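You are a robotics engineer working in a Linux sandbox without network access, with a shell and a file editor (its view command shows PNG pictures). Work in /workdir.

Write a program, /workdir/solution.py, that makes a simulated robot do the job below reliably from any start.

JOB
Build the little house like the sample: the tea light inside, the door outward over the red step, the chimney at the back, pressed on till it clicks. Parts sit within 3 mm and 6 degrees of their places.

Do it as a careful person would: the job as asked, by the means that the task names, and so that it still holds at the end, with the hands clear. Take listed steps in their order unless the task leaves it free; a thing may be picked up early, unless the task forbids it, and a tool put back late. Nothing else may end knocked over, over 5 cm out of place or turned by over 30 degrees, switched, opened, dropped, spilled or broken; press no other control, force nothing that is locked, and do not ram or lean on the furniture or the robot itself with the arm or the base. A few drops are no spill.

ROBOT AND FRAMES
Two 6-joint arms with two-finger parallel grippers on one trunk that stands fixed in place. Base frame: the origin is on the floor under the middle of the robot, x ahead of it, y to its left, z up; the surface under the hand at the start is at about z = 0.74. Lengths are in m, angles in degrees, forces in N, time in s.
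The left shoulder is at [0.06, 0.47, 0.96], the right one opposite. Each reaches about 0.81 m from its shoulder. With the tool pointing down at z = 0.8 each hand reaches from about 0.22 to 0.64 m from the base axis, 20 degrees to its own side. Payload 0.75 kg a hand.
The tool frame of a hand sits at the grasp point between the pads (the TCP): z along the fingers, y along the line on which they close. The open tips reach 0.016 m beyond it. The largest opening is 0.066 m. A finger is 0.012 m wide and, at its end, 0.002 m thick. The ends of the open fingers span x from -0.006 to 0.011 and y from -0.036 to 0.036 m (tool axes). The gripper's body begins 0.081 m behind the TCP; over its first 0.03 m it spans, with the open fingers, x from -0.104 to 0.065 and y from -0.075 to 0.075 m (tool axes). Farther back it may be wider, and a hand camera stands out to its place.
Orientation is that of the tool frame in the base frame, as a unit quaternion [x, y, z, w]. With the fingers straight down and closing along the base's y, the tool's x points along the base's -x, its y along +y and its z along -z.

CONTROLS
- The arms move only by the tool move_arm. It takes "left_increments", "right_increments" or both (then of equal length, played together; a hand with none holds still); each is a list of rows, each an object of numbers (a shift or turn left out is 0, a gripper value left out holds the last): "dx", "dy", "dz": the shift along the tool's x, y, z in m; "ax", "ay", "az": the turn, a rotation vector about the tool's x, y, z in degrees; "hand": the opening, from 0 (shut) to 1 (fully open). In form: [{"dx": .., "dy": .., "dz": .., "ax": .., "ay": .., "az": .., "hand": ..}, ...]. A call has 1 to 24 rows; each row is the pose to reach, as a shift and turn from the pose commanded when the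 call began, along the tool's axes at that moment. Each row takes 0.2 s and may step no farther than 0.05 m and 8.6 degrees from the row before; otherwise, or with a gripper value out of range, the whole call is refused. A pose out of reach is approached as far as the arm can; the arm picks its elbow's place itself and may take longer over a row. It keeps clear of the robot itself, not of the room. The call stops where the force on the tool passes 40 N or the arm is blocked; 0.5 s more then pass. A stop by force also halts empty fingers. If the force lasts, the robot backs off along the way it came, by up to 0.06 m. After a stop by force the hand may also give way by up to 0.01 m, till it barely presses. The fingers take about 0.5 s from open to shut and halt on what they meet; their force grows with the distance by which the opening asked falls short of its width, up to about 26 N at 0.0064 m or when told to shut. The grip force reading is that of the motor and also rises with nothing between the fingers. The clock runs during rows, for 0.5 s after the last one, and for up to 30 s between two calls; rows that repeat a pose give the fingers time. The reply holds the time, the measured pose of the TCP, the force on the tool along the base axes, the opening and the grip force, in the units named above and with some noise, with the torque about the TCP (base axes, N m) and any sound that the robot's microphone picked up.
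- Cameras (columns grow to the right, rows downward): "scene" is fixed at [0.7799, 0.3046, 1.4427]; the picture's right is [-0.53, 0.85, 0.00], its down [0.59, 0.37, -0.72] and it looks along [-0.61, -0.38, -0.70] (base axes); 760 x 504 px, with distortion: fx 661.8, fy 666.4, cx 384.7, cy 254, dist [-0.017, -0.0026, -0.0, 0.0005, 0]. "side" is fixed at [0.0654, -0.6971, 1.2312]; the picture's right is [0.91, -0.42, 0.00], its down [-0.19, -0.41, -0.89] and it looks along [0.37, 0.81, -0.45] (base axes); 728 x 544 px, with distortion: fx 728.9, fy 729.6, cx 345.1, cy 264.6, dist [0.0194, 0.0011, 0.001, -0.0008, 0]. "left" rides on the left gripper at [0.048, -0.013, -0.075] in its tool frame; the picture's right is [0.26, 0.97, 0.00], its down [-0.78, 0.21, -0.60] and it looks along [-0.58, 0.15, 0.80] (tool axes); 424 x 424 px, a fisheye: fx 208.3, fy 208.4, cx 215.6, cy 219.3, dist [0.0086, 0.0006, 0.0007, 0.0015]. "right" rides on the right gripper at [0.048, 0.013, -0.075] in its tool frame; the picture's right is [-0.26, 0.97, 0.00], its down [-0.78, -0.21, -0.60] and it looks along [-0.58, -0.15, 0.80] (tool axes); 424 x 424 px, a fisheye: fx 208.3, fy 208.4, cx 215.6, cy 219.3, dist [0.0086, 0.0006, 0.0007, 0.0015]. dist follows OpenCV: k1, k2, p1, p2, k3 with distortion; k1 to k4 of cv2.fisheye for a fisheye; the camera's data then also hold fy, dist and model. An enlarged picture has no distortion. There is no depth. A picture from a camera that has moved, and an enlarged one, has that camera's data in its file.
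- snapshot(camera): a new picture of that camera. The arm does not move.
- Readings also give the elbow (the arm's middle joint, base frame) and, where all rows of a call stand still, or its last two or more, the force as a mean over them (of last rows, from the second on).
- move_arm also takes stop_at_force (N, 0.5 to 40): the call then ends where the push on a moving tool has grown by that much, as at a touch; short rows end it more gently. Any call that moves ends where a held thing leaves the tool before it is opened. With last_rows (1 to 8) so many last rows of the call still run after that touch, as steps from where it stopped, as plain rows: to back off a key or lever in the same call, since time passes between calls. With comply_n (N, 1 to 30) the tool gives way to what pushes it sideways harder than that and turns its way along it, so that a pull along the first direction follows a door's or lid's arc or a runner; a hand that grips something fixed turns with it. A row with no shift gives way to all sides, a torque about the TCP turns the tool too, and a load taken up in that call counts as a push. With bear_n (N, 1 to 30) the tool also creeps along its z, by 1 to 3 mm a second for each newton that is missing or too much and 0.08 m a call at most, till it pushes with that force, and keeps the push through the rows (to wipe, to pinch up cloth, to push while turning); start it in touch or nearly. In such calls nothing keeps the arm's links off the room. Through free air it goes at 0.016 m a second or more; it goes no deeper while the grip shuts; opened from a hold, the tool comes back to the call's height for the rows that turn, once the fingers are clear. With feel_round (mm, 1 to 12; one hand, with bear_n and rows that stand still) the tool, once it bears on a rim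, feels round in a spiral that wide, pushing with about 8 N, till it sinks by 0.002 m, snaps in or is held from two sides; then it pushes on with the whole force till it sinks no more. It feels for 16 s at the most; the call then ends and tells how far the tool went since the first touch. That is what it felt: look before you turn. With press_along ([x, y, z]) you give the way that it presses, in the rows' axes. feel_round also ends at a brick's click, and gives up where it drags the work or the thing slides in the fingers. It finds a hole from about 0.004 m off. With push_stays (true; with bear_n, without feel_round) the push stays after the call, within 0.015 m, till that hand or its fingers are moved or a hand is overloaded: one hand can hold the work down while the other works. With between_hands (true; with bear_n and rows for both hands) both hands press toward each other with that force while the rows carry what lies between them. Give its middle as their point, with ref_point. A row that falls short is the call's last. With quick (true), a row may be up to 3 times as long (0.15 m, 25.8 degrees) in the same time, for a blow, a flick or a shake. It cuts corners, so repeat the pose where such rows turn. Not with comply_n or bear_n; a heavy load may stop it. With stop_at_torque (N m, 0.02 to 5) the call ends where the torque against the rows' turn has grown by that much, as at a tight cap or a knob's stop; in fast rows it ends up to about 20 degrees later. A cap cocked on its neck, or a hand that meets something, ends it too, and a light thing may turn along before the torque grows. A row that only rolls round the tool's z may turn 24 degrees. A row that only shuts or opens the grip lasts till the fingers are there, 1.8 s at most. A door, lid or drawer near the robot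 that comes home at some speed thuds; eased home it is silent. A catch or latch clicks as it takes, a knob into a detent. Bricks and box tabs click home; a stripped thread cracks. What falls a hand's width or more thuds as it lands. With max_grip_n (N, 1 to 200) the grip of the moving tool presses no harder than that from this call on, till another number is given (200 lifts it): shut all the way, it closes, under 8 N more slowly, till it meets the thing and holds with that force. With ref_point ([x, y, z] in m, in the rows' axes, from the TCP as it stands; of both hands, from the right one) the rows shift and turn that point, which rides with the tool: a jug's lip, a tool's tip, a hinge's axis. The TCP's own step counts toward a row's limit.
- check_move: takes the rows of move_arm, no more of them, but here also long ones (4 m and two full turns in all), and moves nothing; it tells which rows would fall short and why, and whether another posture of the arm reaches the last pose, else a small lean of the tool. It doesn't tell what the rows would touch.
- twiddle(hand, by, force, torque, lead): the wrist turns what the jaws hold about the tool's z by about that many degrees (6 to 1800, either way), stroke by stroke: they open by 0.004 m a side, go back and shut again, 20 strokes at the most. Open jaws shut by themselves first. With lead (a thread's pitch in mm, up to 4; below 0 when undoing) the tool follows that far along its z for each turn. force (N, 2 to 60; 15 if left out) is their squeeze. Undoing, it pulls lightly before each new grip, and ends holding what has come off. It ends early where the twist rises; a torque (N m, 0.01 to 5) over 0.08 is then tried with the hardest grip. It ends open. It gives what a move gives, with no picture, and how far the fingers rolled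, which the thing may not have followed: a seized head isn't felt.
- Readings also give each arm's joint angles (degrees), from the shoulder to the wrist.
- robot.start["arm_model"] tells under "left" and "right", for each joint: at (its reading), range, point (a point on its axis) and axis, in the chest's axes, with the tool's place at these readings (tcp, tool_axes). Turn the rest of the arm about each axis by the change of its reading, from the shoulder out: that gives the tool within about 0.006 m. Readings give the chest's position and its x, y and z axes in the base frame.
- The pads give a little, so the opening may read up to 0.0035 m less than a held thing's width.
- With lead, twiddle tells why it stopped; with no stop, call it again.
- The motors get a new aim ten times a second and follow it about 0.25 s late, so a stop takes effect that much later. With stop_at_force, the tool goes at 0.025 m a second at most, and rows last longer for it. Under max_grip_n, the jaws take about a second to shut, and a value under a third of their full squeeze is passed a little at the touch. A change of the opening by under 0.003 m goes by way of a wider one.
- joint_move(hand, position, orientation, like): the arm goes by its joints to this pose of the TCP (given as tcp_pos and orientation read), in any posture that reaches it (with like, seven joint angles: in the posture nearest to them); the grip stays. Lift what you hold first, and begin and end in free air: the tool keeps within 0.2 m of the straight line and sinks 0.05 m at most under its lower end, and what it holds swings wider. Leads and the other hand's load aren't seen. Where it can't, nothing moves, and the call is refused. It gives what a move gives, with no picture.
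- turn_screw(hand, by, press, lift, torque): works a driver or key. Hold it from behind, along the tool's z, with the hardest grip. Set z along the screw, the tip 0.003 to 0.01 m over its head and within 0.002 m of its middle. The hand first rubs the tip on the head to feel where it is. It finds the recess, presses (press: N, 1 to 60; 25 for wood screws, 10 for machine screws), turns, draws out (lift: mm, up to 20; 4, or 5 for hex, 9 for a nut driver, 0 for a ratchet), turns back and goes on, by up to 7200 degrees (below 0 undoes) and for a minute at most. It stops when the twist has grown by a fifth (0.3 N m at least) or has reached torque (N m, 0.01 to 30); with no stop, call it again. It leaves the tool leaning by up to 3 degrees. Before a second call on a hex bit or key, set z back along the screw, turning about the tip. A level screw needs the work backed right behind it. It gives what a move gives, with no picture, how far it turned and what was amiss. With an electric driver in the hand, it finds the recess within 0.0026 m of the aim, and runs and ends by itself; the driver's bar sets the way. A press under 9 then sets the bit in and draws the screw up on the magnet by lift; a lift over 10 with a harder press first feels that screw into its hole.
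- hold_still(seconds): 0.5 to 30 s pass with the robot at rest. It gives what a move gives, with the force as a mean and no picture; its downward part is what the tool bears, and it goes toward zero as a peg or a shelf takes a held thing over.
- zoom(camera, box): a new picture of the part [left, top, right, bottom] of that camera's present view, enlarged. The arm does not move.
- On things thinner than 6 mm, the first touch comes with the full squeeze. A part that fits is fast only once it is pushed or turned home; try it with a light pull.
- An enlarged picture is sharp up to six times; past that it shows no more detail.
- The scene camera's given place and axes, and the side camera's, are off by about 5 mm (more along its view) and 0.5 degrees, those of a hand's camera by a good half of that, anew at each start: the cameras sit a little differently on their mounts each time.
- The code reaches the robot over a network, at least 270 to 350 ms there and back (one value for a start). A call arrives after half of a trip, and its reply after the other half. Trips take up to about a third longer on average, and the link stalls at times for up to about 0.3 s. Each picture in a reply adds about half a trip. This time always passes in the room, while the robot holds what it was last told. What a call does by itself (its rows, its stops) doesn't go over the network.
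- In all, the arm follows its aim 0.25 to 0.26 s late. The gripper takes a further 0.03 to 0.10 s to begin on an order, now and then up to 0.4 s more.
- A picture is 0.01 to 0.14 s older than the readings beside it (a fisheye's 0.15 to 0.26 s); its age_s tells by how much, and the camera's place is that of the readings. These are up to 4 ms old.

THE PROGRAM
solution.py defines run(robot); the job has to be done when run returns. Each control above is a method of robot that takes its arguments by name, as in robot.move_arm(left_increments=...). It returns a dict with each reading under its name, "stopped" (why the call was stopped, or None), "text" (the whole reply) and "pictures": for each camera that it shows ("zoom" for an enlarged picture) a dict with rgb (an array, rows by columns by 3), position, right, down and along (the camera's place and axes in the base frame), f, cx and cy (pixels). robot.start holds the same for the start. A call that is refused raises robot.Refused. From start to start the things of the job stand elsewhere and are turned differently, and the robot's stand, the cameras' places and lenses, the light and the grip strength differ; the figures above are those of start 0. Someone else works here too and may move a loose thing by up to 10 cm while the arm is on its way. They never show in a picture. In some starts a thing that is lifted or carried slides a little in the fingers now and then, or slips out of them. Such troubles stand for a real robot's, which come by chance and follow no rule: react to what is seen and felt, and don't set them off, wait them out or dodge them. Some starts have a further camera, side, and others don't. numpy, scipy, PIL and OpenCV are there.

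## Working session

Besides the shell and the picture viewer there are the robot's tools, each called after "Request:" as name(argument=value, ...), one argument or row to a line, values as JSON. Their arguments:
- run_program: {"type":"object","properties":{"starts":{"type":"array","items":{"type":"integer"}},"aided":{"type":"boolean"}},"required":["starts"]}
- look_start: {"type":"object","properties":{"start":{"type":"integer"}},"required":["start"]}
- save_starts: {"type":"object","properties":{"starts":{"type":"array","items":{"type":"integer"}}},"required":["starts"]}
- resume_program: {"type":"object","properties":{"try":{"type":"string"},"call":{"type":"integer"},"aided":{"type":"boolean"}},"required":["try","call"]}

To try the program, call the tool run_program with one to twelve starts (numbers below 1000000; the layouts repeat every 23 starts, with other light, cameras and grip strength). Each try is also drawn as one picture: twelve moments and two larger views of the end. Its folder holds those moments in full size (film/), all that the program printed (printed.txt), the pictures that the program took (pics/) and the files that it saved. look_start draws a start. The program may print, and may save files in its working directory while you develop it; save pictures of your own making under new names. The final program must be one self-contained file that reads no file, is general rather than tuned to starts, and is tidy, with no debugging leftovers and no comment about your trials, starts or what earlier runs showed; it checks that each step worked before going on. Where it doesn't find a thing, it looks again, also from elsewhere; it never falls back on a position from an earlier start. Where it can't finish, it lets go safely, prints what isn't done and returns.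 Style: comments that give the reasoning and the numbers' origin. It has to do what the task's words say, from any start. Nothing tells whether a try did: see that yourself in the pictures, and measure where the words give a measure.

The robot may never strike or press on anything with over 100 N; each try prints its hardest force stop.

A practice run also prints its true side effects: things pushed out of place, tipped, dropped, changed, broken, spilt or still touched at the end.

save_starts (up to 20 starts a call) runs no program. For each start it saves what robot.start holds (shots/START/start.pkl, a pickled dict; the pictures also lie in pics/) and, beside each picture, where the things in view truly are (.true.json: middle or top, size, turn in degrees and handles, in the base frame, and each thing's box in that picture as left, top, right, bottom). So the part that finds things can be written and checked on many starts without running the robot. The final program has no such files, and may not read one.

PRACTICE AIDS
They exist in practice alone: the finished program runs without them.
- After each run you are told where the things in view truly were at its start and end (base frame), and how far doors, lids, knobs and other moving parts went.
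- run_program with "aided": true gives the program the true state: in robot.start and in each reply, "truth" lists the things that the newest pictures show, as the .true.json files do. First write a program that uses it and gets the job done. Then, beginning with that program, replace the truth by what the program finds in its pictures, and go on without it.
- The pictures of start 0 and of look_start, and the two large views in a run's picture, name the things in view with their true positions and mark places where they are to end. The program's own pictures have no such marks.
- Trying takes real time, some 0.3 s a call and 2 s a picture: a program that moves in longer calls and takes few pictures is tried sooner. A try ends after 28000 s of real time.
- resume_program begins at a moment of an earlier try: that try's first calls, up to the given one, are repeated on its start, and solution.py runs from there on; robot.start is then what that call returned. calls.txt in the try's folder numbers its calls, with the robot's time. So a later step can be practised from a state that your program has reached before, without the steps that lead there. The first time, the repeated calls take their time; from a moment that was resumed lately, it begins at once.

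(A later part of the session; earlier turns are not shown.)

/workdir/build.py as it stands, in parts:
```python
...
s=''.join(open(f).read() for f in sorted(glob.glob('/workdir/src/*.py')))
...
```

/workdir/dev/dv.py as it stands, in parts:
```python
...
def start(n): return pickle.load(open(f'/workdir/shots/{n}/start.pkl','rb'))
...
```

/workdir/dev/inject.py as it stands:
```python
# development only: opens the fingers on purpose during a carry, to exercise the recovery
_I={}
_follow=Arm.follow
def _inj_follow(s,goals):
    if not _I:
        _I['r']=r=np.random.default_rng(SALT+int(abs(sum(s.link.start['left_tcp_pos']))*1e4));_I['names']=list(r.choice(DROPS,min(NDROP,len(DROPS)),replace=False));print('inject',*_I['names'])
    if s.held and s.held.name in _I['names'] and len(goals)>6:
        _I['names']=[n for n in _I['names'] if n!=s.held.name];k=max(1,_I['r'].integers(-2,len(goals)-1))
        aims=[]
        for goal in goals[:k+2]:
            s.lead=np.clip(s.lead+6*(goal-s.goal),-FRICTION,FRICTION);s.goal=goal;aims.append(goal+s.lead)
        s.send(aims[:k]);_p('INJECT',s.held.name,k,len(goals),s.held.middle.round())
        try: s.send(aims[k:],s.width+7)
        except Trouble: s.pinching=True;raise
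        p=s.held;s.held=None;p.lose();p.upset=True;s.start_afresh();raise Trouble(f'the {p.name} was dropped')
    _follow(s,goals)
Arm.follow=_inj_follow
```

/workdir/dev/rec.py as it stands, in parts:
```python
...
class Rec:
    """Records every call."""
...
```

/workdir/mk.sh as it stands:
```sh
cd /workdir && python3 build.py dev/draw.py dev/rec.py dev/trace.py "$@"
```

```bash
cd /workdir && cp -r src old/src_v6 && cat > dev/cfg.py <<'EOF'
_N=int(_os.getcwd().split('start')[-1]) if 'start' in _os.getcwd() else 0
SALT=5;NDROP=1;DROPS=[['roof','chimney','tea light'][_N%3]]
_rinit=Rec.__init__
def _ri(s,r):
    _rinit(s,r)
    if _N%2: s.start={**s.start,'pictures':{k:v for k,v in s.start['pictures'].items() if k!='side'}};s.log[0]=('start',{},s.start);print('no side')
Rec.__init__=_ri
EOF
sh mk.sh dev/cfg.py dev/inject.py; cat src/00_header.py; cat src/60_job.py
```

```text
"""Builds the little house: tea light, side walls, gables, roof and chimney, in that order.

The parts have about a millimetre of play, while the arms and cameras are off by ten. So nothing
is done blind: the edges of the parts' shapes are fitted to the pictures, and before each grasp
and each insertion the part and its goal are measured in the same picture. If no arm reaches both
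a part and its seat, the base is first slid to where one does.

After every step the program looks at what stands where and picks the next step from that, so a
part that was moved, has slipped or sits badly is simply sought and fetched again.
"""

# ----------------------------------------------------------------------------------------------
# Taking and putting.
# ----------------------------------------------------------------------------------------------

HOVER = 7.0     # the hand may come to rest this far below its goal, so a part waits this high


class Descent:
    """A held part on its way down to a place. What counts is the middle of its foot."""

    def __init__(self, arm, place):
        self.part, self.place = arm.held, place
        middle, corners = (apply(place.pose, points) for points in (self.part.shape.middle, self.part.shape.corners))
        self.foot = apply(inv(place.pose), [*middle[:2], corners[:, 2].min()])

    def over(self, height):
        """The hand's pose that holds the part so high over the place."""
        return shift(z=height) @ self.place.pose @ inv(self.part.local)

    @property
    def miss(self):
        return apply(self.part.pose, self.foot) - apply(self.place.pose, self.foot)

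    def is_lined_up(self, distance, angle):
        return self.part.is_at(Place(None, shift(z=self.miss[2]) @ self.place.pose, 0), distance, angle)


class Handler(Scout):
    """Moves things, and checks each move by sight."""

    @property
    def clicked(self):
        return "snap" in self.link.heard

    def approach(self, arm, thing, pose, opening):
        """Brings the hand to just short of a pose in a thing's frame, looking at the thing on the way."""
        self.travel(arm, thing.pose @ pose @ shift(z=-APPROACH), opening)
        self.look_round(arm)
        for distance in (LIFT, 12):
            if not self.sight.look([arm.side], thing.family()).get(thing, True):
                if not self.sight.look(self.sight.fixed, thing.family()).get(thing):
                    if thing.parent is None:
                        thing.lose()
                    raise Trouble(f"the {thing.name} is not where it was")
                arm.joints.loosen(JOINT_ERROR / 2)      # so it is the hand that is not where it seems
                self.sight.look([arm.side], thing.family())
            arm.steer(thing.pose @ pose @ shift(z=-distance), 1.5)

    def take(self, arm, thing, grasp):
        """Closes the fingers on a thing."""
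        self.approach(arm, thing, grasp.pose, grasp.opening)
        goal = thing.pose @ grasp.pose
        arm.glide(goal)
        if norm(apply(arm.pose, TIP) - apply(goal, TIP)) > 1.3:
            arm.steer(goal, 1.0, tries=2)
        if Grasps([grasp]).heights(thing.pose)[0] < 2.5:    # the table itself sets the height best
            arm.glide(goal, push=1.0)
        arm.grip(0, grasp.force)
        self.unsettle(thing)
        if not -PADS_GIVE < arm.width - grasp.width < 2:
            raise Trouble(f"the fingers missed the {thing.name}")

    def pick(self, arm, part, grasp):
        self.take(arm, part, grasp)
        # The closing fingers centre and square the part; along the pads it stays where it was.
        tip, meant = arm.pose @ shift(*TIP), grasp.pose @ shift(*TIP)
        offset = to_six(inv(tip) @ part.pose @ meant) * (1, 0, 1, 0, 1, 0)
        giver = part.parent if part.parent in self.arms else None
        part.put(tip @ from_six(offset) @ inv(meant), PINCHED, arm, tip)
        arm.held, arm.grasp, part.done, part.setbacks = part, grasp, False, 0
        if giver:
            giver.held = None
            giver.grip(giver.grasp.opening)
            self.withdraw(giver, APPROACH)
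        else:
            arm.glide(shift(z=LIFT) @ arm.goal_pose, 2.5)
        self.watch(arm)

    def watch(self, arm, place=None, touched=False):
        """Measures the held part and the place where it is to go, in the same pictures."""
        part, home = arm.held, place and place.home
        if home and touched:
            self.unsettle(home)
        focus = np.vstack([part.corners, apply(place.pose, grid((-45, 45), (-35, 35), [0]))]) if home else None
        groups = [home.family(), part.stack()] if home else [part.stack()]
        clearly = SURE if part is self.light else CLEARLY_SEEN      # the hand shades its white top
        for doubt, enough in ((PINCHED / 2, clearly), (SLIPPED, SEEN)):
            part.loosen(doubt, arm.pose @ shift(*TIP))
            verdicts = self.sight.look([arm.side, *self.sight.fixed], *groups, focus=focus, enough=enough)
            if not verdicts.get(home, True):
                raise Trouble(f"the {home.name} is not where it was")
            if verdicts.get(part, True):
                return
        raise Trouble(f"the {part.name} does not sit in the fingers as it did")

    def put(self, arm, place):
        """Lowers the held part on to its place and into it."""
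        part, descent = arm.held, Descent(arm, place)
        if not descent.is_lined_up(8, 10):
            # A gable comes down outside the side walls and then moves in against them.
            outward = (GAP + 8) * unit((place.pose - self.base.pose)[:3, 3] * (1, 1, 0))
            outward *= part in self.gables and place.home is self.base
            self.travel(arm, shift(*outward) @ descent.over(place.depth + LIFT))
            self.look_round(arm)
        self.watch(arm, place)
        for _ in range(5):
            if not descent.is_lined_up(np.inf, 15):
                raise Trouble(f"the {part.name} has turned in the fingers")
            arm.steer(descent.over(place.depth + HOVER), 1.3, apply(part.local, descent.foot))
            self.watch(arm, place, touched=True)
            if descent.is_lined_up(6, 8) and (self.insert if place.depth else self.lay)(arm, descent):
                return
        raise Trouble(f"the {part.name} does not go in")

    @staticmethod
    def lay(arm, descent):
        """Nothing guides the roof along its ridge, so it must come down right. Tells whether it did."""
        arm.glide(descent.over(0), 1.0, 0.3)
        return not descent.place.home or descent.miss[2] < 2 and abs(descent.miss @ descent.place.pose[:3, 1]) < 1.1

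    def insert(self, arm, descent):
        """The bevels guide a part in from 1.3 mm off; if it lands on the rim, it is slid over.
        Tells whether it went in."""
        aside, depth = np.zeros(3), descent.place.depth
        for _ in range(4):
            arm.glide(shift(*aside) @ descent.over(depth - 1), 1.0, 2.0)
            # The chimney can also sink by tipping over beside its peg, which only a picture tells.
            if descent.miss[2] > depth - 2 or arm.held is self.chimney:
                self.watch(arm, descent.place, touched=True)
                if not descent.is_lined_up(4, 6):
                    return False
            if descent.miss[2] < depth - 2:
                return self.press(arm, descent) if arm.held is self.chimney else self.push_home(arm, descent)
            aside -= descent.miss * (1, 1, 0)
        return False

    @staticmethod
    def push_home(arm, descent):
        for push in (2.5, 4, 6):
            arm.glide(descent.over(0), 1.0, push)
            if descent.miss[2] < 1.5:
                break
        return descent.miss[2] < TAB / 2    # if the fingertips rest on the plate, the part drops the rest

    def press(self, arm, descent):
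        """Presses the chimney on till it clicks, as long as it stands straight on its peg."""
        for push in (2.5, 4, 6, 9, 13):
            if not self.clicked:
                arm.glide(descent.over(0), 1.0, push)
            if self.clicked:
                return True
            self.watch(arm, descent.place, touched=True)
            if not descent.is_lined_up(2.5, 8):
                break
        return False

    def centre_roof(self, arm):
        """The chimney may have dragged the roof along its ridge. Now that it is fast, it draws it back."""
        goal, ridge = arm.pose, self.base.pose[:3, 1]
        for _ in range(4):
            self.unsettle(self.roof)
            self.sight.look([arm.side, *self.sight.fixed], self.base.stack())
            off = (self.roof.local - ROOF_SEAT)[1, 3]
            if abs(off) < 1:
                return
            goal = shift(*-off * ridge) @ goal
            arm.glide(goal, 1.0, 0.3)

    def release(self, arm, home):
        part, arm.held = arm.held, None
        part.put(part.pose, LET_GO, home)
        if home is self.roof:
            self.centre_roof(arm)
        arm.grip(arm.grasp.opening)
        self.withdraw(arm, 45)
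        self.unsettle(part)
        tilt = tilt_of(part.pose)
        part.upset = tilt > part.steady + 10
        if 10 < tilt < 80:      # it has tipped one way or the other
            part.lose()
        elif not self.sight.look([arm.side, *self.sight.fixed], part.family()).get(part):
            self.inspect(part.family(), [part])

    @staticmethod
    def withdraw(arm, distance):
        arm.glide(arm.goal_pose @ shift(z=-LIFT), 2.5)
        arm.move(arm.goal_pose @ shift(z=LIFT - distance))

    def deliver(self, arm, place):
        if arm.held is self.chimney:
            self.link.heard, self.roof.done = "", False     # the hand may drag the roof, so that is judged anew
        self.put(arm, place)
        arm.held.seatings += place.home is arm.held.seats[0].home
        self.release(arm, place.home)

    def transfer(self, part, route):
        """Carries a part along a route, if there is one. With two plans, it goes from hand to hand."""
        for plan in route:
            self.pick(plan.arm, part, plan.grasp)
            if plan is route[-1]:
                self.deliver(plan.arm, plan.place)
            else:
                self.travel(plan.arm, plan.place.pose @ inv(part.local))
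                self.watch(plan.arm)
        return bool(route)

    def bring(self, part, targets):
        return self.transfer(part, Routes(self.arms, part).direct(part.pose, targets))

    def upright_rests(self, part):
        return part.vacant(part.slots) if part.slots else rests(part, self.spots_for(part, MIDDLE), np.eye(4))

    def set_down(self, arm):
        """Lowers the held part, as it hangs, on to a free spot and lets it go there."""
        part = arm.held
        posture = shift(*-part.pose[:3, 3]) @ part.pose
        place = plan_put(arm, rests(part, self.spots_for(part, MIDDLE), posture))
        if not place:
            raise Trouble(f"there is no room to put the {part.name} down")
        self.travel(arm, shift(z=LIFT) @ place.pose @ inv(part.local))
        arm.glide(place.pose @ inv(part.local), push=0.5)
        self.release(arm, None)

    def drag(self, part, arm, touch, move):
        """Presses lightly on a part with the shut fingers and draws it over the table."""
        touch = inv(part.pose) @ touch
        self.approach(arm, part, touch, 1.0)
        arm.glide(part.pose @ touch, push=3.0)
        part.lose()
        part.local, part.upset = shift(*move) @ part.pose, True
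        goals = arm.line(arm.goal_pose, part.pose @ touch, 3.0)
        arm.goal = goals[-1]
        arm.send([goal + arm.lead for goal in goals])
        self.withdraw(arm, APPROACH)

    def slide_base(self, site):
        base = self.base
        arm, grasp, way = plan_slide(self.arms, base, site, obstacles_of(self.world, *base.stack()))
        self.take(arm, base, grasp)
        arm.follow([arm.inverse(pose @ grasp.pose) for pose in [*way, way[-1]]])
        arm.glide(way[-1] @ grasp.pose)
        arm.relax()
        reached = arm.pose @ inv(grasp.pose)
        base.put(on_table(*reached[:2, 3], yaw_of(reached)), 3 * NUDGED)
        arm.grip(grasp.opening)
        self.withdraw(arm, APPROACH)
        if not self.sight.look([arm.side], base.stack()).get(base):
            raise Trouble("the base is not where it was slid to")

    def recover(self):
        """After a trouble: lets go of what is pinched but not held, and gets into free air."""
        for arm in sorted(self.arms, key=lambda arm: bool(arm.held)):
            if arm.held:
                arm.glide(shift(z=LIFT) @ arm.goal_pose, 2.5)
            elif arm.pinching or not is_clear(hand_at(arm.pose, arm.width), obstacles_of(self.world), 15):
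                arm.grip(arm.width + 8)
                self.withdraw(arm, APPROACH)
            arm.find_aim()


# ----------------------------------------------------------------------------------------------
# The job.
# ----------------------------------------------------------------------------------------------

class Builder(Handler):
    """Decides from what it sees what is to be done next, so it can go on after any mishap."""

    def __init__(self, robot):
        super().__init__(robot)
        self.base_moves = 0

    def unfinished(self):
        """The parts that are not in place. A part must at first be well within the job's 3 mm and
        6 degrees, to allow for the error of the measure."""
        for part in self.parts:
            limits = (2.8, 5.5) if part.done or part.seatings > 2 else (2.0, 4.0)
            seated = any(part.parent is seat.home and part.is_at(seat, *limits) for seat in part.seats)
            part.done = part.known and seated and (part is not self.chimney or self.clicked)
        return [part for part in self.parts if not part.done]

    def measure_house(self):
        house = self.base.stack()
        self.unsettle(self.base)
        for camera in self.cameras(np.vstack([wall.corners for wall in self.walls]), 2):
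            self.sight.look([camera], house)

    def move_base(self, parts):
        """Makes one move towards a site from which these parts can be mounted, if that is needed."""
        base, arms = self.base, self.arms
        walls = [part for part in parts if part.parent is self.holder]
        for relayed in ([], walls[-1:], walls):     # as few as can be go from one arm to the other
            if self.base_moves > 7 or all_in_reach(arms, base, base.pose, parts, relayed):
                return False
            site = plan_site(arms, base, parts, relayed, self.covered)
            if site is not None:
                break
        else:
            return False
        self.base_moves += 1
        way = [Placed(BASE, pose) for pose in on_table(*np.linspace(site_of(base), site, 6).T)]
        for part in parts:
            if part.parent is None and in_the_way(site_of(base), site[None], part)[0]:
                return any(self.bring(part, rests(part, [spot], np.eye(4)))
                           for spot in self.spots_for(part, part.middle[:2], way))
        self.slide_base(site)
        return True

    def advance(self, part):
        """Takes a part to its seat or, if no arm can, into a position from which that is easier."""
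        part.attempts += 1
        if part.attempts > 10:
            raise Trouble(f"the {part.name} does not stay in place")
        routes = Routes(self.arms, part, self.upright_rests(part))
        lying = rests(part, self.spots_for(part, MIDDLE), turn("x", 90), turn("x", -90))
        if not self.transfer(part, routes.onward(part.pose) or routes.roundabout(lying)):
            drag = routes.dragging(self.covered)
            if not drag:
                raise Trouble(f"no arm can bring the {part.name} to its place")
            self.drag(part, *drag)

    def resume(self, arm, to_seat):
        """Goes on with a part that is still held after a trouble; the more often, the more humbly."""
        part = arm.held
        part.setbacks += 1
        place = (to_seat and part.setbacks < 2 and plan_put(arm, part.seats)
                 or part.setbacks < 3 and plan_put(arm, self.upright_rests(part)))
        if place:
            self.deliver(arm, place)
        else:
            self.set_down(arm)

    def step(self):
        """Does the next thing that is needed; tells whether there was one."""
        if self.door.own_shape is not DOOR_GABLE:
            self.survey()
        self.review()
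        if self.unfinished()[:1] in ([], [self.roof]) and not any(arm.held for arm in self.arms):
            self.measure_house()
        todo = self.unfinished()
        if not todo:
            return False
        part = todo[0]
        for arm in self.arms:
            if arm.held:
                self.resume(arm, arm.held is part)
                return True
        if self.roof.parent is self.base and part not in (self.roof, self.chimney):
            if not self.bring(self.roof, self.upright_rests(self.roof)):
                raise Trouble("the roof cannot be taken off again")
            return True
        if part is self.light and not part.upset and self.bring(part, part.seats):
            return True
        # The base is gripped by its slots, so it can be moved only while they are empty.
        if not part.upset and not any(wall.parent is self.base for wall in self.walls):
            if self.move_base([other for other in todo if not other.upset]):
                return True
        self.advance(part)
        return True

    def build(self):
        troubles, shaken = [], False
        for _ in range(50):     # a smooth run takes about a dozen steps
            try:
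                if shaken:
                    self.recover()
                shaken = False
                if not self.step():
                    return
            except Exception as trouble:    # whatever it is, the hands must not be left as they are
                print(f"Trouble: {trouble}.")
                troubles, shaken = troubles + [str(trouble)], True
                if troubles.count(str(trouble)) > getattr(trouble, "patience", 1):
                    return

    def leave(self):
        """Puts down what is still held and takes the hands clear."""
        for arm in self.arms * 4:
            try:
                if arm.held:
                    self.recover()
                    self.resume(arm, False)
                self.park(arm)
            except Trouble as trouble:
                print(f"Trouble: {trouble}.")


def run(robot):
    builder = Builder(robot)
    builder.build()
    builder.leave()
    unfinished = [part.name for part in builder.unfinished()]
    print(f"Not done; not in place: {', '.join(unfinished)}." if unfinished else "The house is built.")
```

Request:
run_program(
  starts=[94,95,96,97,98,99,100,101,102],
  aided=true,
)

```text
start 94: the program ran to its end; ended at 700 s after 318 calls; force stops 0; side effects: none; picture: runs/026_start94/film.png
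truly, at the start (base frame, m): house base middle [0.573, -0.121, 0.754], turned 37.0 degrees; battery tea light middle [0.391, -0.101, 0.758], turned 87.0 degrees; door gable middle [0.493, 0.085, 0.801], turned -18.0 degrees; window gable middle [0.517, 0.158, 0.801], turned -18.0 degrees; side wall middle [0.505, 0.122, 0.782], turned -18.0 degrees; side wall middle [0.481, 0.049, 0.782], turned -18.0 degrees; house roof middle [0.423, -0.2, 0.777], turned -96.0 degrees; chimney middle [0.415, -0.051, 0.752], turned 65.0 degrees; parts holder middle [0.499, 0.103, 0.748], turned -108.0 degrees; sample card middle [0.399, -0.365, 0.752], turned -90.0 degrees; finished house middle [0.523, -0.408, 0.823], turned -74.0 degrees; blue rag middle [0.689, 0.166, 0.743], its own corners [[0.607, 0.236, 0.743], [0.619, 0.089, 0.743], [0.765, 0.097, 0.746], [0.754, 0.244, 0.743]], 100% lying open
truly, at the end (base frame, m): house base middle [0.545, -0.153, 0.754], turned -3.0 degrees; battery tea light middle [0.546, -0.152, 0.776], turned 57.0 degrees; door gable middle [0.489, 0.078, 0.801], turned -18.0 degrees; window gable middle [0.516, 0.16, 0.801], turned -18.0 degrees; side wall middle [0.511, -0.15, 0.792], turned -93.0 degrees; side wall middle [0.58, -0.155, 0.792], turned -93.0 degrees; house roof middle [0.436, -0.237, 0.777], turned -60.0 degrees; chimney middle [0.439, -0.072, 0.749], turned 27.0 degrees; sample card middle [0.399, -0.365, 0.752], turned -90.0 degrees; finished house middle [0.523, -0.408, 0.823], turned -74.0 degrees; staff middle [0.525, -0.587, 0.817], turned -90.0 degrees; hat bobble middle [0.38, -0.6, 0.749], turned -90.0 degrees; toy drum middle [0.44, -0.6, 0.752], turned -90.0 degrees; nutcracker body middle [0.415, -0.7, 0.778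], turned -100.0 degrees; nutcracker arm middle [0.525, -0.635, 0.78], turned -90.0 degrees; parts holder middle [0.525, -0.635, 0.754], turned -90.0 degrees
inject chimney
@138 Trouble: the chimney was dropped.
@177 Trouble: something is in the way of the right hand.
@296 Trouble: the door gable is not where it was.
@303 Trouble: the door gable is not where it was.
@310 Trouble: the door gable is not where it was.
@317 Trouble: the door gable is not where it was.
Not done; not in place: door gable, window gable, roof, chimney.

start 95: the program ran to its end; ended at 848 s after 364 calls; force stops 0; side effects: none; picture: runs/026_start95/film.png
truly, at the start (base frame, m): house base middle [0.471, -0.022, 0.754], turned 30.0 degrees; battery tea light middle [0.297, 0.159, 0.758], turned -121.0 degrees; door gable middle [0.416, 0.165, 0.801], turned 10.0 degrees; window gable middle [0.403, 0.24, 0.801], turned 10.0 degrees; side wall middle [0.41, 0.202, 0.782], turned 10.0 degrees; side wall middle [0.423, 0.127, 0.782], turned 10.0 degrees; house roof middle [0.308, -0.085, 0.777], turned -86.0 degrees; chimney middle [0.329, 0.09, 0.752], turned -14.0 degrees; parts holder middle [0.413, 0.184, 0.748], turned -80.0 degrees; finished house middle [0.429, -0.276, 0.823], turned -99.0 degrees; sample card middle [0.299, -0.265, 0.752], turned -90.0 degrees; blue rag middle [0.589, 0.266, 0.743], its own corners [[0.507, 0.336, 0.743], [0.519, 0.189, 0.743], [0.665, 0.197, 0.746], [0.654, 0.344, 0.743]], 100% lying open; staff middle [0.425, -0.487, 0.817], turned -90.0 degrees
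truly, at the end (base frame, m): house base middle [0.432, 0.027, 0.754], turned -10.0 degrees; battery tea light middle [0.432, 0.026, 0.776], turned -69.0 degrees; door gable middle [0.427, -0.005, 0.811], turned -10.0 degrees; window gable middle [0.438, 0.058, 0.811], turned -9.0 degrees; side wall middle [0.397, 0.033, 0.792], turned -100.0 degrees; side wall middle [0.467, 0.02, 0.792], turned -100.0 degrees; house roof middle [0.432, 0.027, 0.855], turned -9.0 degrees; chimney middle [0.437, 0.055, 0.894], turned -77.0 degrees; staff middle [0.425, -0.487, 0.817], turned -90.0 degrees; toy drum middle [0.34, -0.5, 0.752], turned -90.0 degrees; hat bobble middle [0.28, -0.5, 0.749], turned -90.0 degrees; nutcracker arm middle [0.425, -0.535, 0.78], turned -90.0 degrees; nutcracker body middle [0.315, -0.6, 0.778], turned -100.0 degrees; finished house middle [0.429, -0.276, 0.823], turned -99.0 degrees; nutcracker arm middle [0.425, -0.583, 0.78], turned -90.0 degrees; sample card middle [0.299, -0.265, 0.752], turned -90.0 degrees
no side
inject tea light
@73 Trouble: the tea light was dropped.
The house is built.

start 96: the program ran to its end; ended at 1116 s after 509 calls; force stops 0; side effects: none; picture: runs/026_start96/film.png
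truly, at the start (base frame, m): house base middle [0.47, -0.212, 0.754], turned -5.0 degrees; battery tea light middle [0.362, -0.12, 0.758], turned -97.0 degrees; door gable middle [0.301, 0.03, 0.801], turned -4.0 degrees; window gable middle [0.307, 0.106, 0.801], turned -4.0 degrees; side wall middle [0.304, 0.068, 0.782], turned -4.0 degrees; side wall middle [0.298, -0.008, 0.782], turned -4.0 degrees; house roof middle [0.323, -0.252, 0.777], turned -89.0 degrees; chimney middle [0.243, -0.204, 0.752], turned 133.0 degrees; parts holder middle [0.303, 0.049, 0.748], turned -94.0 degrees; finished house middle [0.43, -0.435, 0.823], turned -121.0 degrees; sample card middle [0.299, -0.415, 0.752], turned -90.0 degrees; staff middle [0.425, -0.637, 0.817], turned -90.0 degrees; blue rag middle [0.589, 0.116, 0.743], its own corners [[0.507, 0.186, 0.743], [0.519, 0.039, 0.743], [0.665, 0.047, 0.746], [0.654, 0.194, 0.743]], 100% lying open; decoupage glue lid middle [0.583, -0.652, 0.832], turned -110.0 degrees; decoupage glue jar middle [0.583, -0.652, 0.788], turned -110.0 degrees; nutcracker arm middle [0.425, -0.685, 0.78], turned -90.0 degrees
truly, at the end (base frame, m): house base middle [0.433, -0.087, 0.754], turned -15.0 degrees; battery tea light middle [0.434, -0.086, 0.776], turned -139.0 degrees; door gable middle [0.425, -0.118, 0.811], turned -15.0 degrees; window gable middle [0.442, -0.056, 0.811], turned -16.0 degrees; side wall middle [0.4, -0.078, 0.792], turned 75.0 degrees; side wall middle [0.467, -0.096, 0.792], turned 75.0 degrees; house roof middle [0.433, -0.087, 0.855], turned -16.0 degrees; chimney middle [0.441, -0.06, 0.894], turned -4.0 degrees; finished house middle [0.43, -0.435, 0.823], turned -121.0 degrees; sample card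 middle [0.299, -0.415, 0.752], turned -90.0 degrees; staff middle [0.425, -0.637, 0.817], turned -90.0 degrees; hat bobble middle [0.28, -0.65, 0.749], turned -90.0 degrees; toy drum middle [0.34, -0.65, 0.752], turned -90.0 degrees; nutcracker arm middle [0.425, -0.685, 0.78], turned -90.0 degrees; parts holder middle [0.425, -0.685, 0.754], turned -90.0 degrees; nutcracker body middle [0.315, -0.75, 0.778], turned -100.0 degrees
inject roof
@298 Trouble: the roof was dropped.
The house is built.

start 97: the program ran to its end; ended at 1039 s after 447 calls; force stops 0; side effects: none; picture: runs/026_start97/film.png
truly, at the start (base frame, m): house base middle [0.471, -0.036, 0.754], turned 15.0 degrees; battery tea light middle [0.326, -0.063, 0.758], turned 139.0 degrees; door gable middle [0.371, 0.138, 0.801], turned -7.0 degrees; window gable middle [0.38, 0.214, 0.801], turned -7.0 degrees; side wall middle [0.376, 0.176, 0.782], turned -7.0 degrees; side wall middle [0.366, 0.101, 0.782], turned -7.0 degrees; house roof middle [0.441, -0.176, 0.777], turned -83.0 degrees; chimney middle [0.231, 0.012, 0.752], turned 12.0 degrees; parts holder middle [0.373, 0.157, 0.748], turned -97.0 degrees; finished house middle [0.449, -0.341, 0.823], turned -85.0 degrees; sample card middle [0.299, -0.315, 0.752], turned -90.0 degrees; blue rag middle [0.589, 0.216, 0.743], its own corners [[0.507, 0.286, 0.743], [0.519, 0.139, 0.743], [0.665, 0.147, 0.746], [0.654, 0.294, 0.743]], 100% lying open; staff middle [0.425, -0.537, 0.817], turned -90.0 degrees; pine shelf block middle [0.762, 0.225, 0.749], turned -94.0 degrees
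truly, at the end (base frame, m): house base middle [0.392, -0.006, 0.754], turned 3.0 degrees; battery tea light middle [0.392, -0.005, 0.776], turned 112.0 degrees; door gable middle [0.393, -0.038, 0.811], turned 3.0 degrees; window gable middle [0.39, 0.026, 0.811], turned 3.0 degrees; side wall middle [0.357, -0.008, 0.792], turned -87.0 degrees; side wall middle [0.427, -0.004, 0.792], turned -87.0 degrees; house roof middle [0.392, -0.005, 0.856], turned 2.0 degrees; chimney middle [0.391, 0.023, 0.894], turned 121.0 degrees; staff middle [0.425, -0.537, 0.817], turned -90.0 degrees; sample card middle [0.299, -0.315, 0.752], turned -90.0 degrees; finished house middle [0.449, -0.341, 0.823], turned -85.0 degrees; hat bobble middle [0.28, -0.55, 0.749], turned -90.0 degrees; toy drum middle [0.34, -0.55, 0.752], turned -90.0 degrees; nutcracker arm middle [0.425, -0.585, 0.78], turned -90.0 degrees; nutcracker body middle [0.315, -0.65, 0.778], turned -100.0 degrees; parts holder middle [0.425, -0.585, 0.754], turned -90.0 degrees
no side
inject chimney
@277 Trouble: the roof slipped out of the fingers.
@352 Trouble: the chimney was dropped.
The house is built.

start 98: the program ran to its end; ended at 883 s after 399 calls; force stops 0; side effects: none; picture: runs/026_start98/film.png
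truly, at the start (base frame, m): house base middle [0.467, -0.264, 0.754], turned -115.0 degrees; battery tea light middle [0.369, -0.127, 0.758], turned -102.0 degrees; door gable middle [0.355, -0.005, 0.801], turned -7.0 degrees; window gable middle [0.365, 0.071, 0.801], turned -7.0 degrees; side wall middle [0.36, 0.033, 0.782], turned -7.0 degrees; side wall middle [0.35, -0.042, 0.782], turned -7.0 degrees; house roof middle [0.313, -0.347, 0.777], turned -93.0 degrees; chimney middle [0.293, -0.147, 0.752], turned 177.0 degrees; parts holder middle [0.358, 0.014, 0.748], turned -97.0 degrees; finished house middle [0.457, -0.504, 0.823], turned -70.0 degrees; sample card middle [0.299, -0.465, 0.752], turned -90.0 degrees; staff middle [0.425, -0.687, 0.817], turned -90.0 degrees; blue rag middle [0.589, 0.066, 0.743], its own corners [[0.507, 0.136, 0.743], [0.519, -0.011, 0.743], [0.665, -0.003, 0.746], [0.654, 0.144, 0.743]], 100% lying open; decoupage glue lid middle [0.583, -0.702, 0.832], turned -110.0 degrees; toy drum middle [0.34, -0.7, 0.752], turned -90.0 degrees; nutcracker arm middle [0.425, -0.735, 0.78], turned -90.0 degrees
truly, at the end (base frame, m): house base middle [0.467, -0.264, 0.754], turned -115.0 degrees; battery tea light middle [0.467, -0.263, 0.776], turned -102.0 degrees; door gable middle [0.437, -0.25, 0.811], turned -115.0 degrees; window gable middle [0.496, -0.277, 0.811], turned 65.0 degrees; side wall middle [0.481, -0.232, 0.792], turned -25.0 degrees; side wall middle [0.452, -0.295, 0.792], turned -25.0 degrees; house roof middle [0.467, -0.264, 0.856], turned -115.0 degrees; chimney middle [0.492, -0.276, 0.894], turned 152.0 degrees; sample card middle [0.299, -0.465, 0.752], turned -90.0 degrees; finished house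 middle [0.457, -0.504, 0.823], turned -70.0 degrees; staff middle [0.425, -0.687, 0.817], turned -90.0 degrees; hat bobble middle [0.28, -0.7, 0.749], turned -90.0 degrees; toy drum middle [0.34, -0.7, 0.752], turned -90.0 degrees; nutcracker arm middle [0.425, -0.735, 0.78], turned -90.0 degrees
inject tea light
@61 Trouble: the tea light was dropped.
The house is built.

start 99: the program ran to its end; ended at 893 s after 387 calls; force stops 0; side effects: none; picture: runs/026_start99/film.png
truly, at the start (base frame, m): house base middle [0.487, -0.021, 0.754], turned -86.0 degrees; battery tea light middle [0.355, 0.001, 0.758], turned -109.0 degrees; door gable middle [0.363, 0.142, 0.801], turned -7.0 degrees; window gable middle [0.373, 0.218, 0.801], turned -7.0 degrees; side wall middle [0.368, 0.18, 0.782], turned -7.0 degrees; side wall middle [0.358, 0.104, 0.782], turned -7.0 degrees; house roof middle [0.416, -0.164, 0.777], turned -176.0 degrees; chimney middle [0.306, -0.035, 0.752], turned -2.0 degrees; parts holder middle [0.366, 0.161, 0.748], turned -97.0 degrees; blue rag middle [0.639, 0.216, 0.743], its own corners [[0.557, 0.286, 0.743], [0.569, 0.139, 0.743], [0.715, 0.147, 0.746], [0.704, 0.294, 0.743]], 100% lying open; sample card middle [0.349, -0.315, 0.752], turned -90.0 degrees; finished house middle [0.52, -0.331, 0.823], turned -69.0 degrees
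truly, at the end (base frame, m): house base middle [0.406, -0.018, 0.754], turned -97.0 degrees; battery tea light middle [0.406, -0.018, 0.776], turned -145.0 degrees; door gable middle [0.374, -0.014, 0.811], turned -97.0 degrees; window gable middle [0.438, -0.022, 0.811], turned -97.0 degrees; side wall middle [0.41, 0.017, 0.792], turned -7.0 degrees; side wall middle [0.402, -0.053, 0.792], turned -7.0 degrees; house roof middle [0.407, -0.018, 0.856], turned -97.0 degrees; chimney middle [0.434, -0.022, 0.894], turned 86.0 degrees; staff middle [0.475, -0.537, 0.817], turned -90.0 degrees; sample card middle [0.349, -0.315, 0.752], turned -90.0 degrees; hat bobble middle [0.33, -0.55, 0.749], turned -90.0 degrees; toy drum middle [0.39, -0.55, 0.752], turned -90.0 degrees; finished house middle [0.52, -0.331, 0.823], turned -69.0 degrees; nutcracker arm middle [0.475, -0.585, 0.78], turned -90.0 degrees; nutcracker body middle [0.365, -0.65, 0.778], turned -100.0 degrees; parts holder middle [0.475, -0.585, 0.754], turned -90.0 degrees
no side
inject roof
@265 Trouble: the roof was dropped.
The house is built.

start 100: the program ran to its end; ended at 1552 s after 627 calls; force stops 0; side effects: none; picture: runs/026_start100/film.png
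truly, at the start (base frame, m): house base middle [0.453, -0.005, 0.754], turned -175.0 degrees; battery tea light middle [0.285, -0.006, 0.758], turned -63.0 degrees; door gable middle [0.365, 0.167, 0.801], turned -17.0 degrees; window gable middle [0.386, 0.24, 0.801], turned -17.0 degrees; side wall middle [0.375, 0.204, 0.782], turned -17.0 degrees; side wall middle [0.354, 0.131, 0.782], turned -17.0 degrees; house roof middle [0.327, -0.132, 0.777], turned -90.0 degrees; chimney middle [0.344, 0.029, 0.752], turned 91.0 degrees; parts holder middle [0.37, 0.186, 0.748], turned -107.0 degrees; blue rag middle [0.589, 0.266, 0.743], its own corners [[0.507, 0.336, 0.743], [0.519, 0.189, 0.743], [0.665, 0.197, 0.746], [0.654, 0.344, 0.743]], 100% lying open; sample card middle [0.299, -0.265, 0.752], turned -90.0 degrees; finished house middle [0.415, -0.294, 0.823], turned -76.0 degrees
truly, at the end (base frame, m): house base middle [0.452, -0.006, 0.754], turned -175.0 degrees; door gable middle [0.448, 0.032, 0.811], turned -175.0 degrees; window gable middle [0.455, -0.038, 0.811], turned -175.0 degrees; side wall middle [0.487, -0.002, 0.792], turned -85.0 degrees; side wall middle [0.417, -0.009, 0.792], turned -85.0 degrees; house roof middle [0.452, -0.006, 0.856], turned -175.0 degrees; chimney middle [0.041, -0.212, 0.055], turned -56.0 degrees; staff middle [0.425, -0.487, 0.817], turned -90.0 degrees; hat bobble middle [0.28, -0.5, 0.749], turned -90.0 degrees; toy drum middle [0.34, -0.5, 0.752], turned -90.0 degrees; finished house middle [0.415, -0.294, 0.823], turned -76.0 degrees; nutcracker arm middle [0.425, -0.535, 0.78], turned -90.0 degrees; nutcracker body middle [0.315, -0.6, 0.778], turned -100.0 degrees; nutcracker arm middle [0.425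, -0.583, 0.78], turned -90.0 degrees; sample card middle [0.299, -0.265, 0.752], turned -90.0 degrees; parts holder middle [0.425, -0.535, 0.754], turned -90.0 degrees
inject chimney
@226 Trouble: something is in the way of the left hand.
@309 Trouble: the roof is not where it was.
@398 Trouble: the chimney was dropped.
@515 Trouble: the chimney is not to be found.
@626 Trouble: the chimney is not to be found.
Not done; not in place: door gable, chimney.

start 101: the program ran to its end; ended at 1156 s after 476 calls; force stops 0; side effects: none; picture: runs/026_start101/film.png
truly, at the start (base frame, m): house base middle [0.56, -0.076, 0.754], turned -179.0 degrees; battery tea light middle [0.414, -0.071, 0.758], turned -100.0 degrees; door gable middle [0.528, 0.122, 0.801], turned -15.0 degrees; window gable middle [0.548, 0.196, 0.801], turned -15.0 degrees; side wall middle [0.538, 0.159, 0.782], turned -15.0 degrees; side wall middle [0.518, 0.085, 0.782], turned -15.0 degrees; house roof middle [0.38, -0.179, 0.777], turned 11.0 degrees; chimney middle [0.512, -0.214, 0.752], turned -169.0 degrees; parts holder middle [0.533, 0.141, 0.748], turned -105.0 degrees; sample card middle [0.399, -0.315, 0.752], turned -90.0 degrees; finished house middle [0.574, -0.326, 0.823], turned -75.0 degrees; blue rag middle [0.689, 0.216, 0.743], its own corners [[0.607, 0.286, 0.743], [0.619, 0.139, 0.743], [0.765, 0.147, 0.746], [0.754, 0.294, 0.743]], 100% lying open
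truly, at the end (base frame, m): house base middle [0.419, -0.008, 0.754], turned 178.0 degrees; battery tea light middle [0.42, -0.008, 0.776], turned -54.0 degrees; door gable middle [0.421, 0.024, 0.811], turned 177.0 degrees; window gable middle [0.418, -0.04, 0.811], turned -3.0 degrees; side wall middle [0.454, -0.009, 0.792], turned -92.0 degrees; side wall middle [0.384, -0.006, 0.792], turned -92.0 degrees; house roof middle [0.419, -0.008, 0.855], turned 177.0 degrees; chimney middle [0.418, -0.036, 0.894], turned 9.0 degrees; hat bobble middle [0.38, -0.55, 0.749], turned -90.0 degrees; staff middle [0.525, -0.537, 0.817], turned -90.0 degrees; sample card middle [0.399, -0.315, 0.752], turned -90.0 degrees; toy drum middle [0.44, -0.55, 0.752], turned -90.0 degrees; nutcracker body middle [0.415, -0.65, 0.778], turned -100.0 degrees; nutcracker arm middle [0.525, -0.585, 0.78], turned -90.0 degrees; finished house middle [0.574, -0.326, 0.823], turned -75.0 degrees; parts holder middle [0.525, -0.585, 0.754], turned -90.0 degrees
no side
inject tea light
@58 Trouble: the tea light was dropped.
@105 Trouble: the tea light slipped out of the fingers.
@351 Trouble: the roof slipped out of the fingers.
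The house is built.

start 102: the program ran to its end; ended at 985 s after 463 calls; force stops 0; side effects: none; picture: runs/026_start102/film.png
truly, at the start (base frame, m): house base middle [0.572, -0.103, 0.754], turned 18.0 degrees; battery tea light middle [0.408, -0.064, 0.758], turned -39.0 degrees; door gable middle [0.489, 0.079, 0.801], turned 9.0 degrees; window gable middle [0.477, 0.154, 0.801], turned 9.0 degrees; side wall middle [0.483, 0.117, 0.782], turned 9.0 degrees; side wall middle [0.495, 0.042, 0.782], turned 9.0 degrees; house roof middle [0.428, -0.229, 0.777], turned -89.0 degrees; chimney middle [0.361, -0.15, 0.752], turned -88.0 degrees; parts holder middle [0.486, 0.098, 0.748], turned -81.0 degrees; sample card middle [0.399, -0.365, 0.752], turned -90.0 degrees; finished house middle [0.546, -0.402, 0.823], turned -70.0 degrees
truly, at the end (base frame, m): house base middle [0.435, -0.054, 0.754], turned -24.0 degrees; battery tea light middle [0.436, -0.054, 0.776], turned -93.0 degrees; door gable middle [0.422, -0.084, 0.811], turned -24.0 degrees; window gable middle [0.447, -0.025, 0.811], turned -24.0 degrees; side wall middle [0.403, -0.04, 0.792], turned -114.0 degrees; side wall middle [0.467, -0.068, 0.792], turned 66.0 degrees; house roof middle [0.435, -0.054, 0.856], turned -23.0 degrees; chimney middle [0.446, -0.029, 0.894], turned -136.0 degrees; sample card middle [0.399, -0.365, 0.752], turned -90.0 degrees; staff middle [0.525, -0.587, 0.817], turned -90.0 degrees; hat bobble middle [0.38, -0.6, 0.749], turned -90.0 degrees; finished house middle [0.546, -0.402, 0.823], turned -70.0 degrees; toy drum middle [0.44, -0.6, 0.752], turned -90.0 degrees; nutcracker body middle [0.415, -0.7, 0.778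], turned -100.0 degrees; nutcracker arm middle [0.525, -0.635, 0.78], turned -90.0 degrees; parts holder middle [0.525, -0.635, 0.754], turned -90.0 degrees
inject roof
@53 Trouble: the tea light is not where it was.
@307 Trouble: the roof was dropped.
The house is built.
```

```bash
cd /workdir; cat dev/tr.sh; sh dev/tr.sh 026_start94 165 200 | cut -c1-220 | head -90
```

```text
# usage: tr.sh RUN FROM TO [grep -v pattern]
awk -v a=$2 -v b=$3 '$1+0>=a && $1+0<=b' /workdir/runs/$1/trace.txt | sed 's/  */ /g; s/\[ /[/g; s/ \]/]/g; s/-0\. /0 /g; s/\([0-9]\)\. /\1 /g;s/\([0-9]\)\.\]/\1]/g' | grep -v -E "${4:-^$}" | cut -c1-200
 166 351 see right* sample+ 0.98/620 [-0.1 -0.3 -0.1 -0.2 0 0.1] 
 167 351 see right base+ 0.99/643 [0.3 0.3 0.3 0.1 -0.1 0] 
 169 359 glide [-2.1 -2 -5.7] push 0 w 60.7 z 41.2
 170 362 glide [1.7 0.4 0.2] push 0 w 60.7 z 41.2
 171 366 glide [-3 -1.4 -8] push 0 w 60.7 z 41.2
 172 369 glide [1.4 2.5 6.7] push 0 w 60.7 z 41.2
 173 369 see right base+ 0.99/555 [-0.5 0.7 0.2 0.1 0 0.1] 
 174 373 glide [0.3 0.2 5.8] push 0 w 60.7 z 33.3
 175 377 glide [0 1 -4.9] push 0 w 60.7 z 33.3
 176 380 glide [0.3 -1.8 -0.4] push 0 w 60.7 z 33.3
 177 384 glide [-2.9 -1.5 -5.2] push 0 w 60.7 z 33.3
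 177 384 TROUBLE something is in the way of the right hand
 177 384 RECOVER
 179 390 glide [1.5 0.5 2.4] push 0 w 65.8 z 53.0
 181 395 glide [1.7 1.2 -2.3] push 0 w 65.8 z 92.4
 182 399 glide [-2.3 -1.4 -1.2] push 0 w 65.8 z 92.4
 183 399 see scene* sample 0.93/436 | holder+ 0.82/252 | base+ 0.94/335 | roof 0.92/200 | chimney 0.00/0 
 183 399 INSPECT chimney chimney
 184 399 see scene chimney 0.00/0 [0 0 0 0 0 0] 
 185 399 see side chimney 0.90/103 [0.1 -0.1 -0.3 -0.1 0 0.1] 
 185 399 SLIDE_BASE [548.1 -156.1 -3.5]
 185 399 TAKE right base G(lean 10 hd 0 tip [0 0 22] w57)
 188 407 see right* sample+ 0.97/562 [0.2 -0.2 0.4 -0.1 -0.1 -0] 
 189 407 see right base+ 0.99/591 [0.5 0.2 0.4 0 -0.1 0] 
 191 414 glide [0.6 0.3 5.2] push 0 w 60.8 z 41.2
 192 418 glide [0.7 0.5 2.3] push 0 w 60.8 z 41.2
 193 418 see right base+ 0.99/497 [-0.1 0.5 0.1 0.1 0 0] 
 194 422 glide [0.3 -0.2 3.4] push 0 w 60.8 z 33.3
 195 427 glide [-1 0.9 1.6] push 0 w 60.8 z 21.5
 196 430 glide [-1.4 -1.2 -0.7] push 0 w 60.8 z 21.5
 197 434 glide [0.1 0.5 -1.8] push 0 w 60.8 z 21.5
 200 443 glide [-2.7 0.4 -1.7] push 0 w 57.2 z 21.5
```

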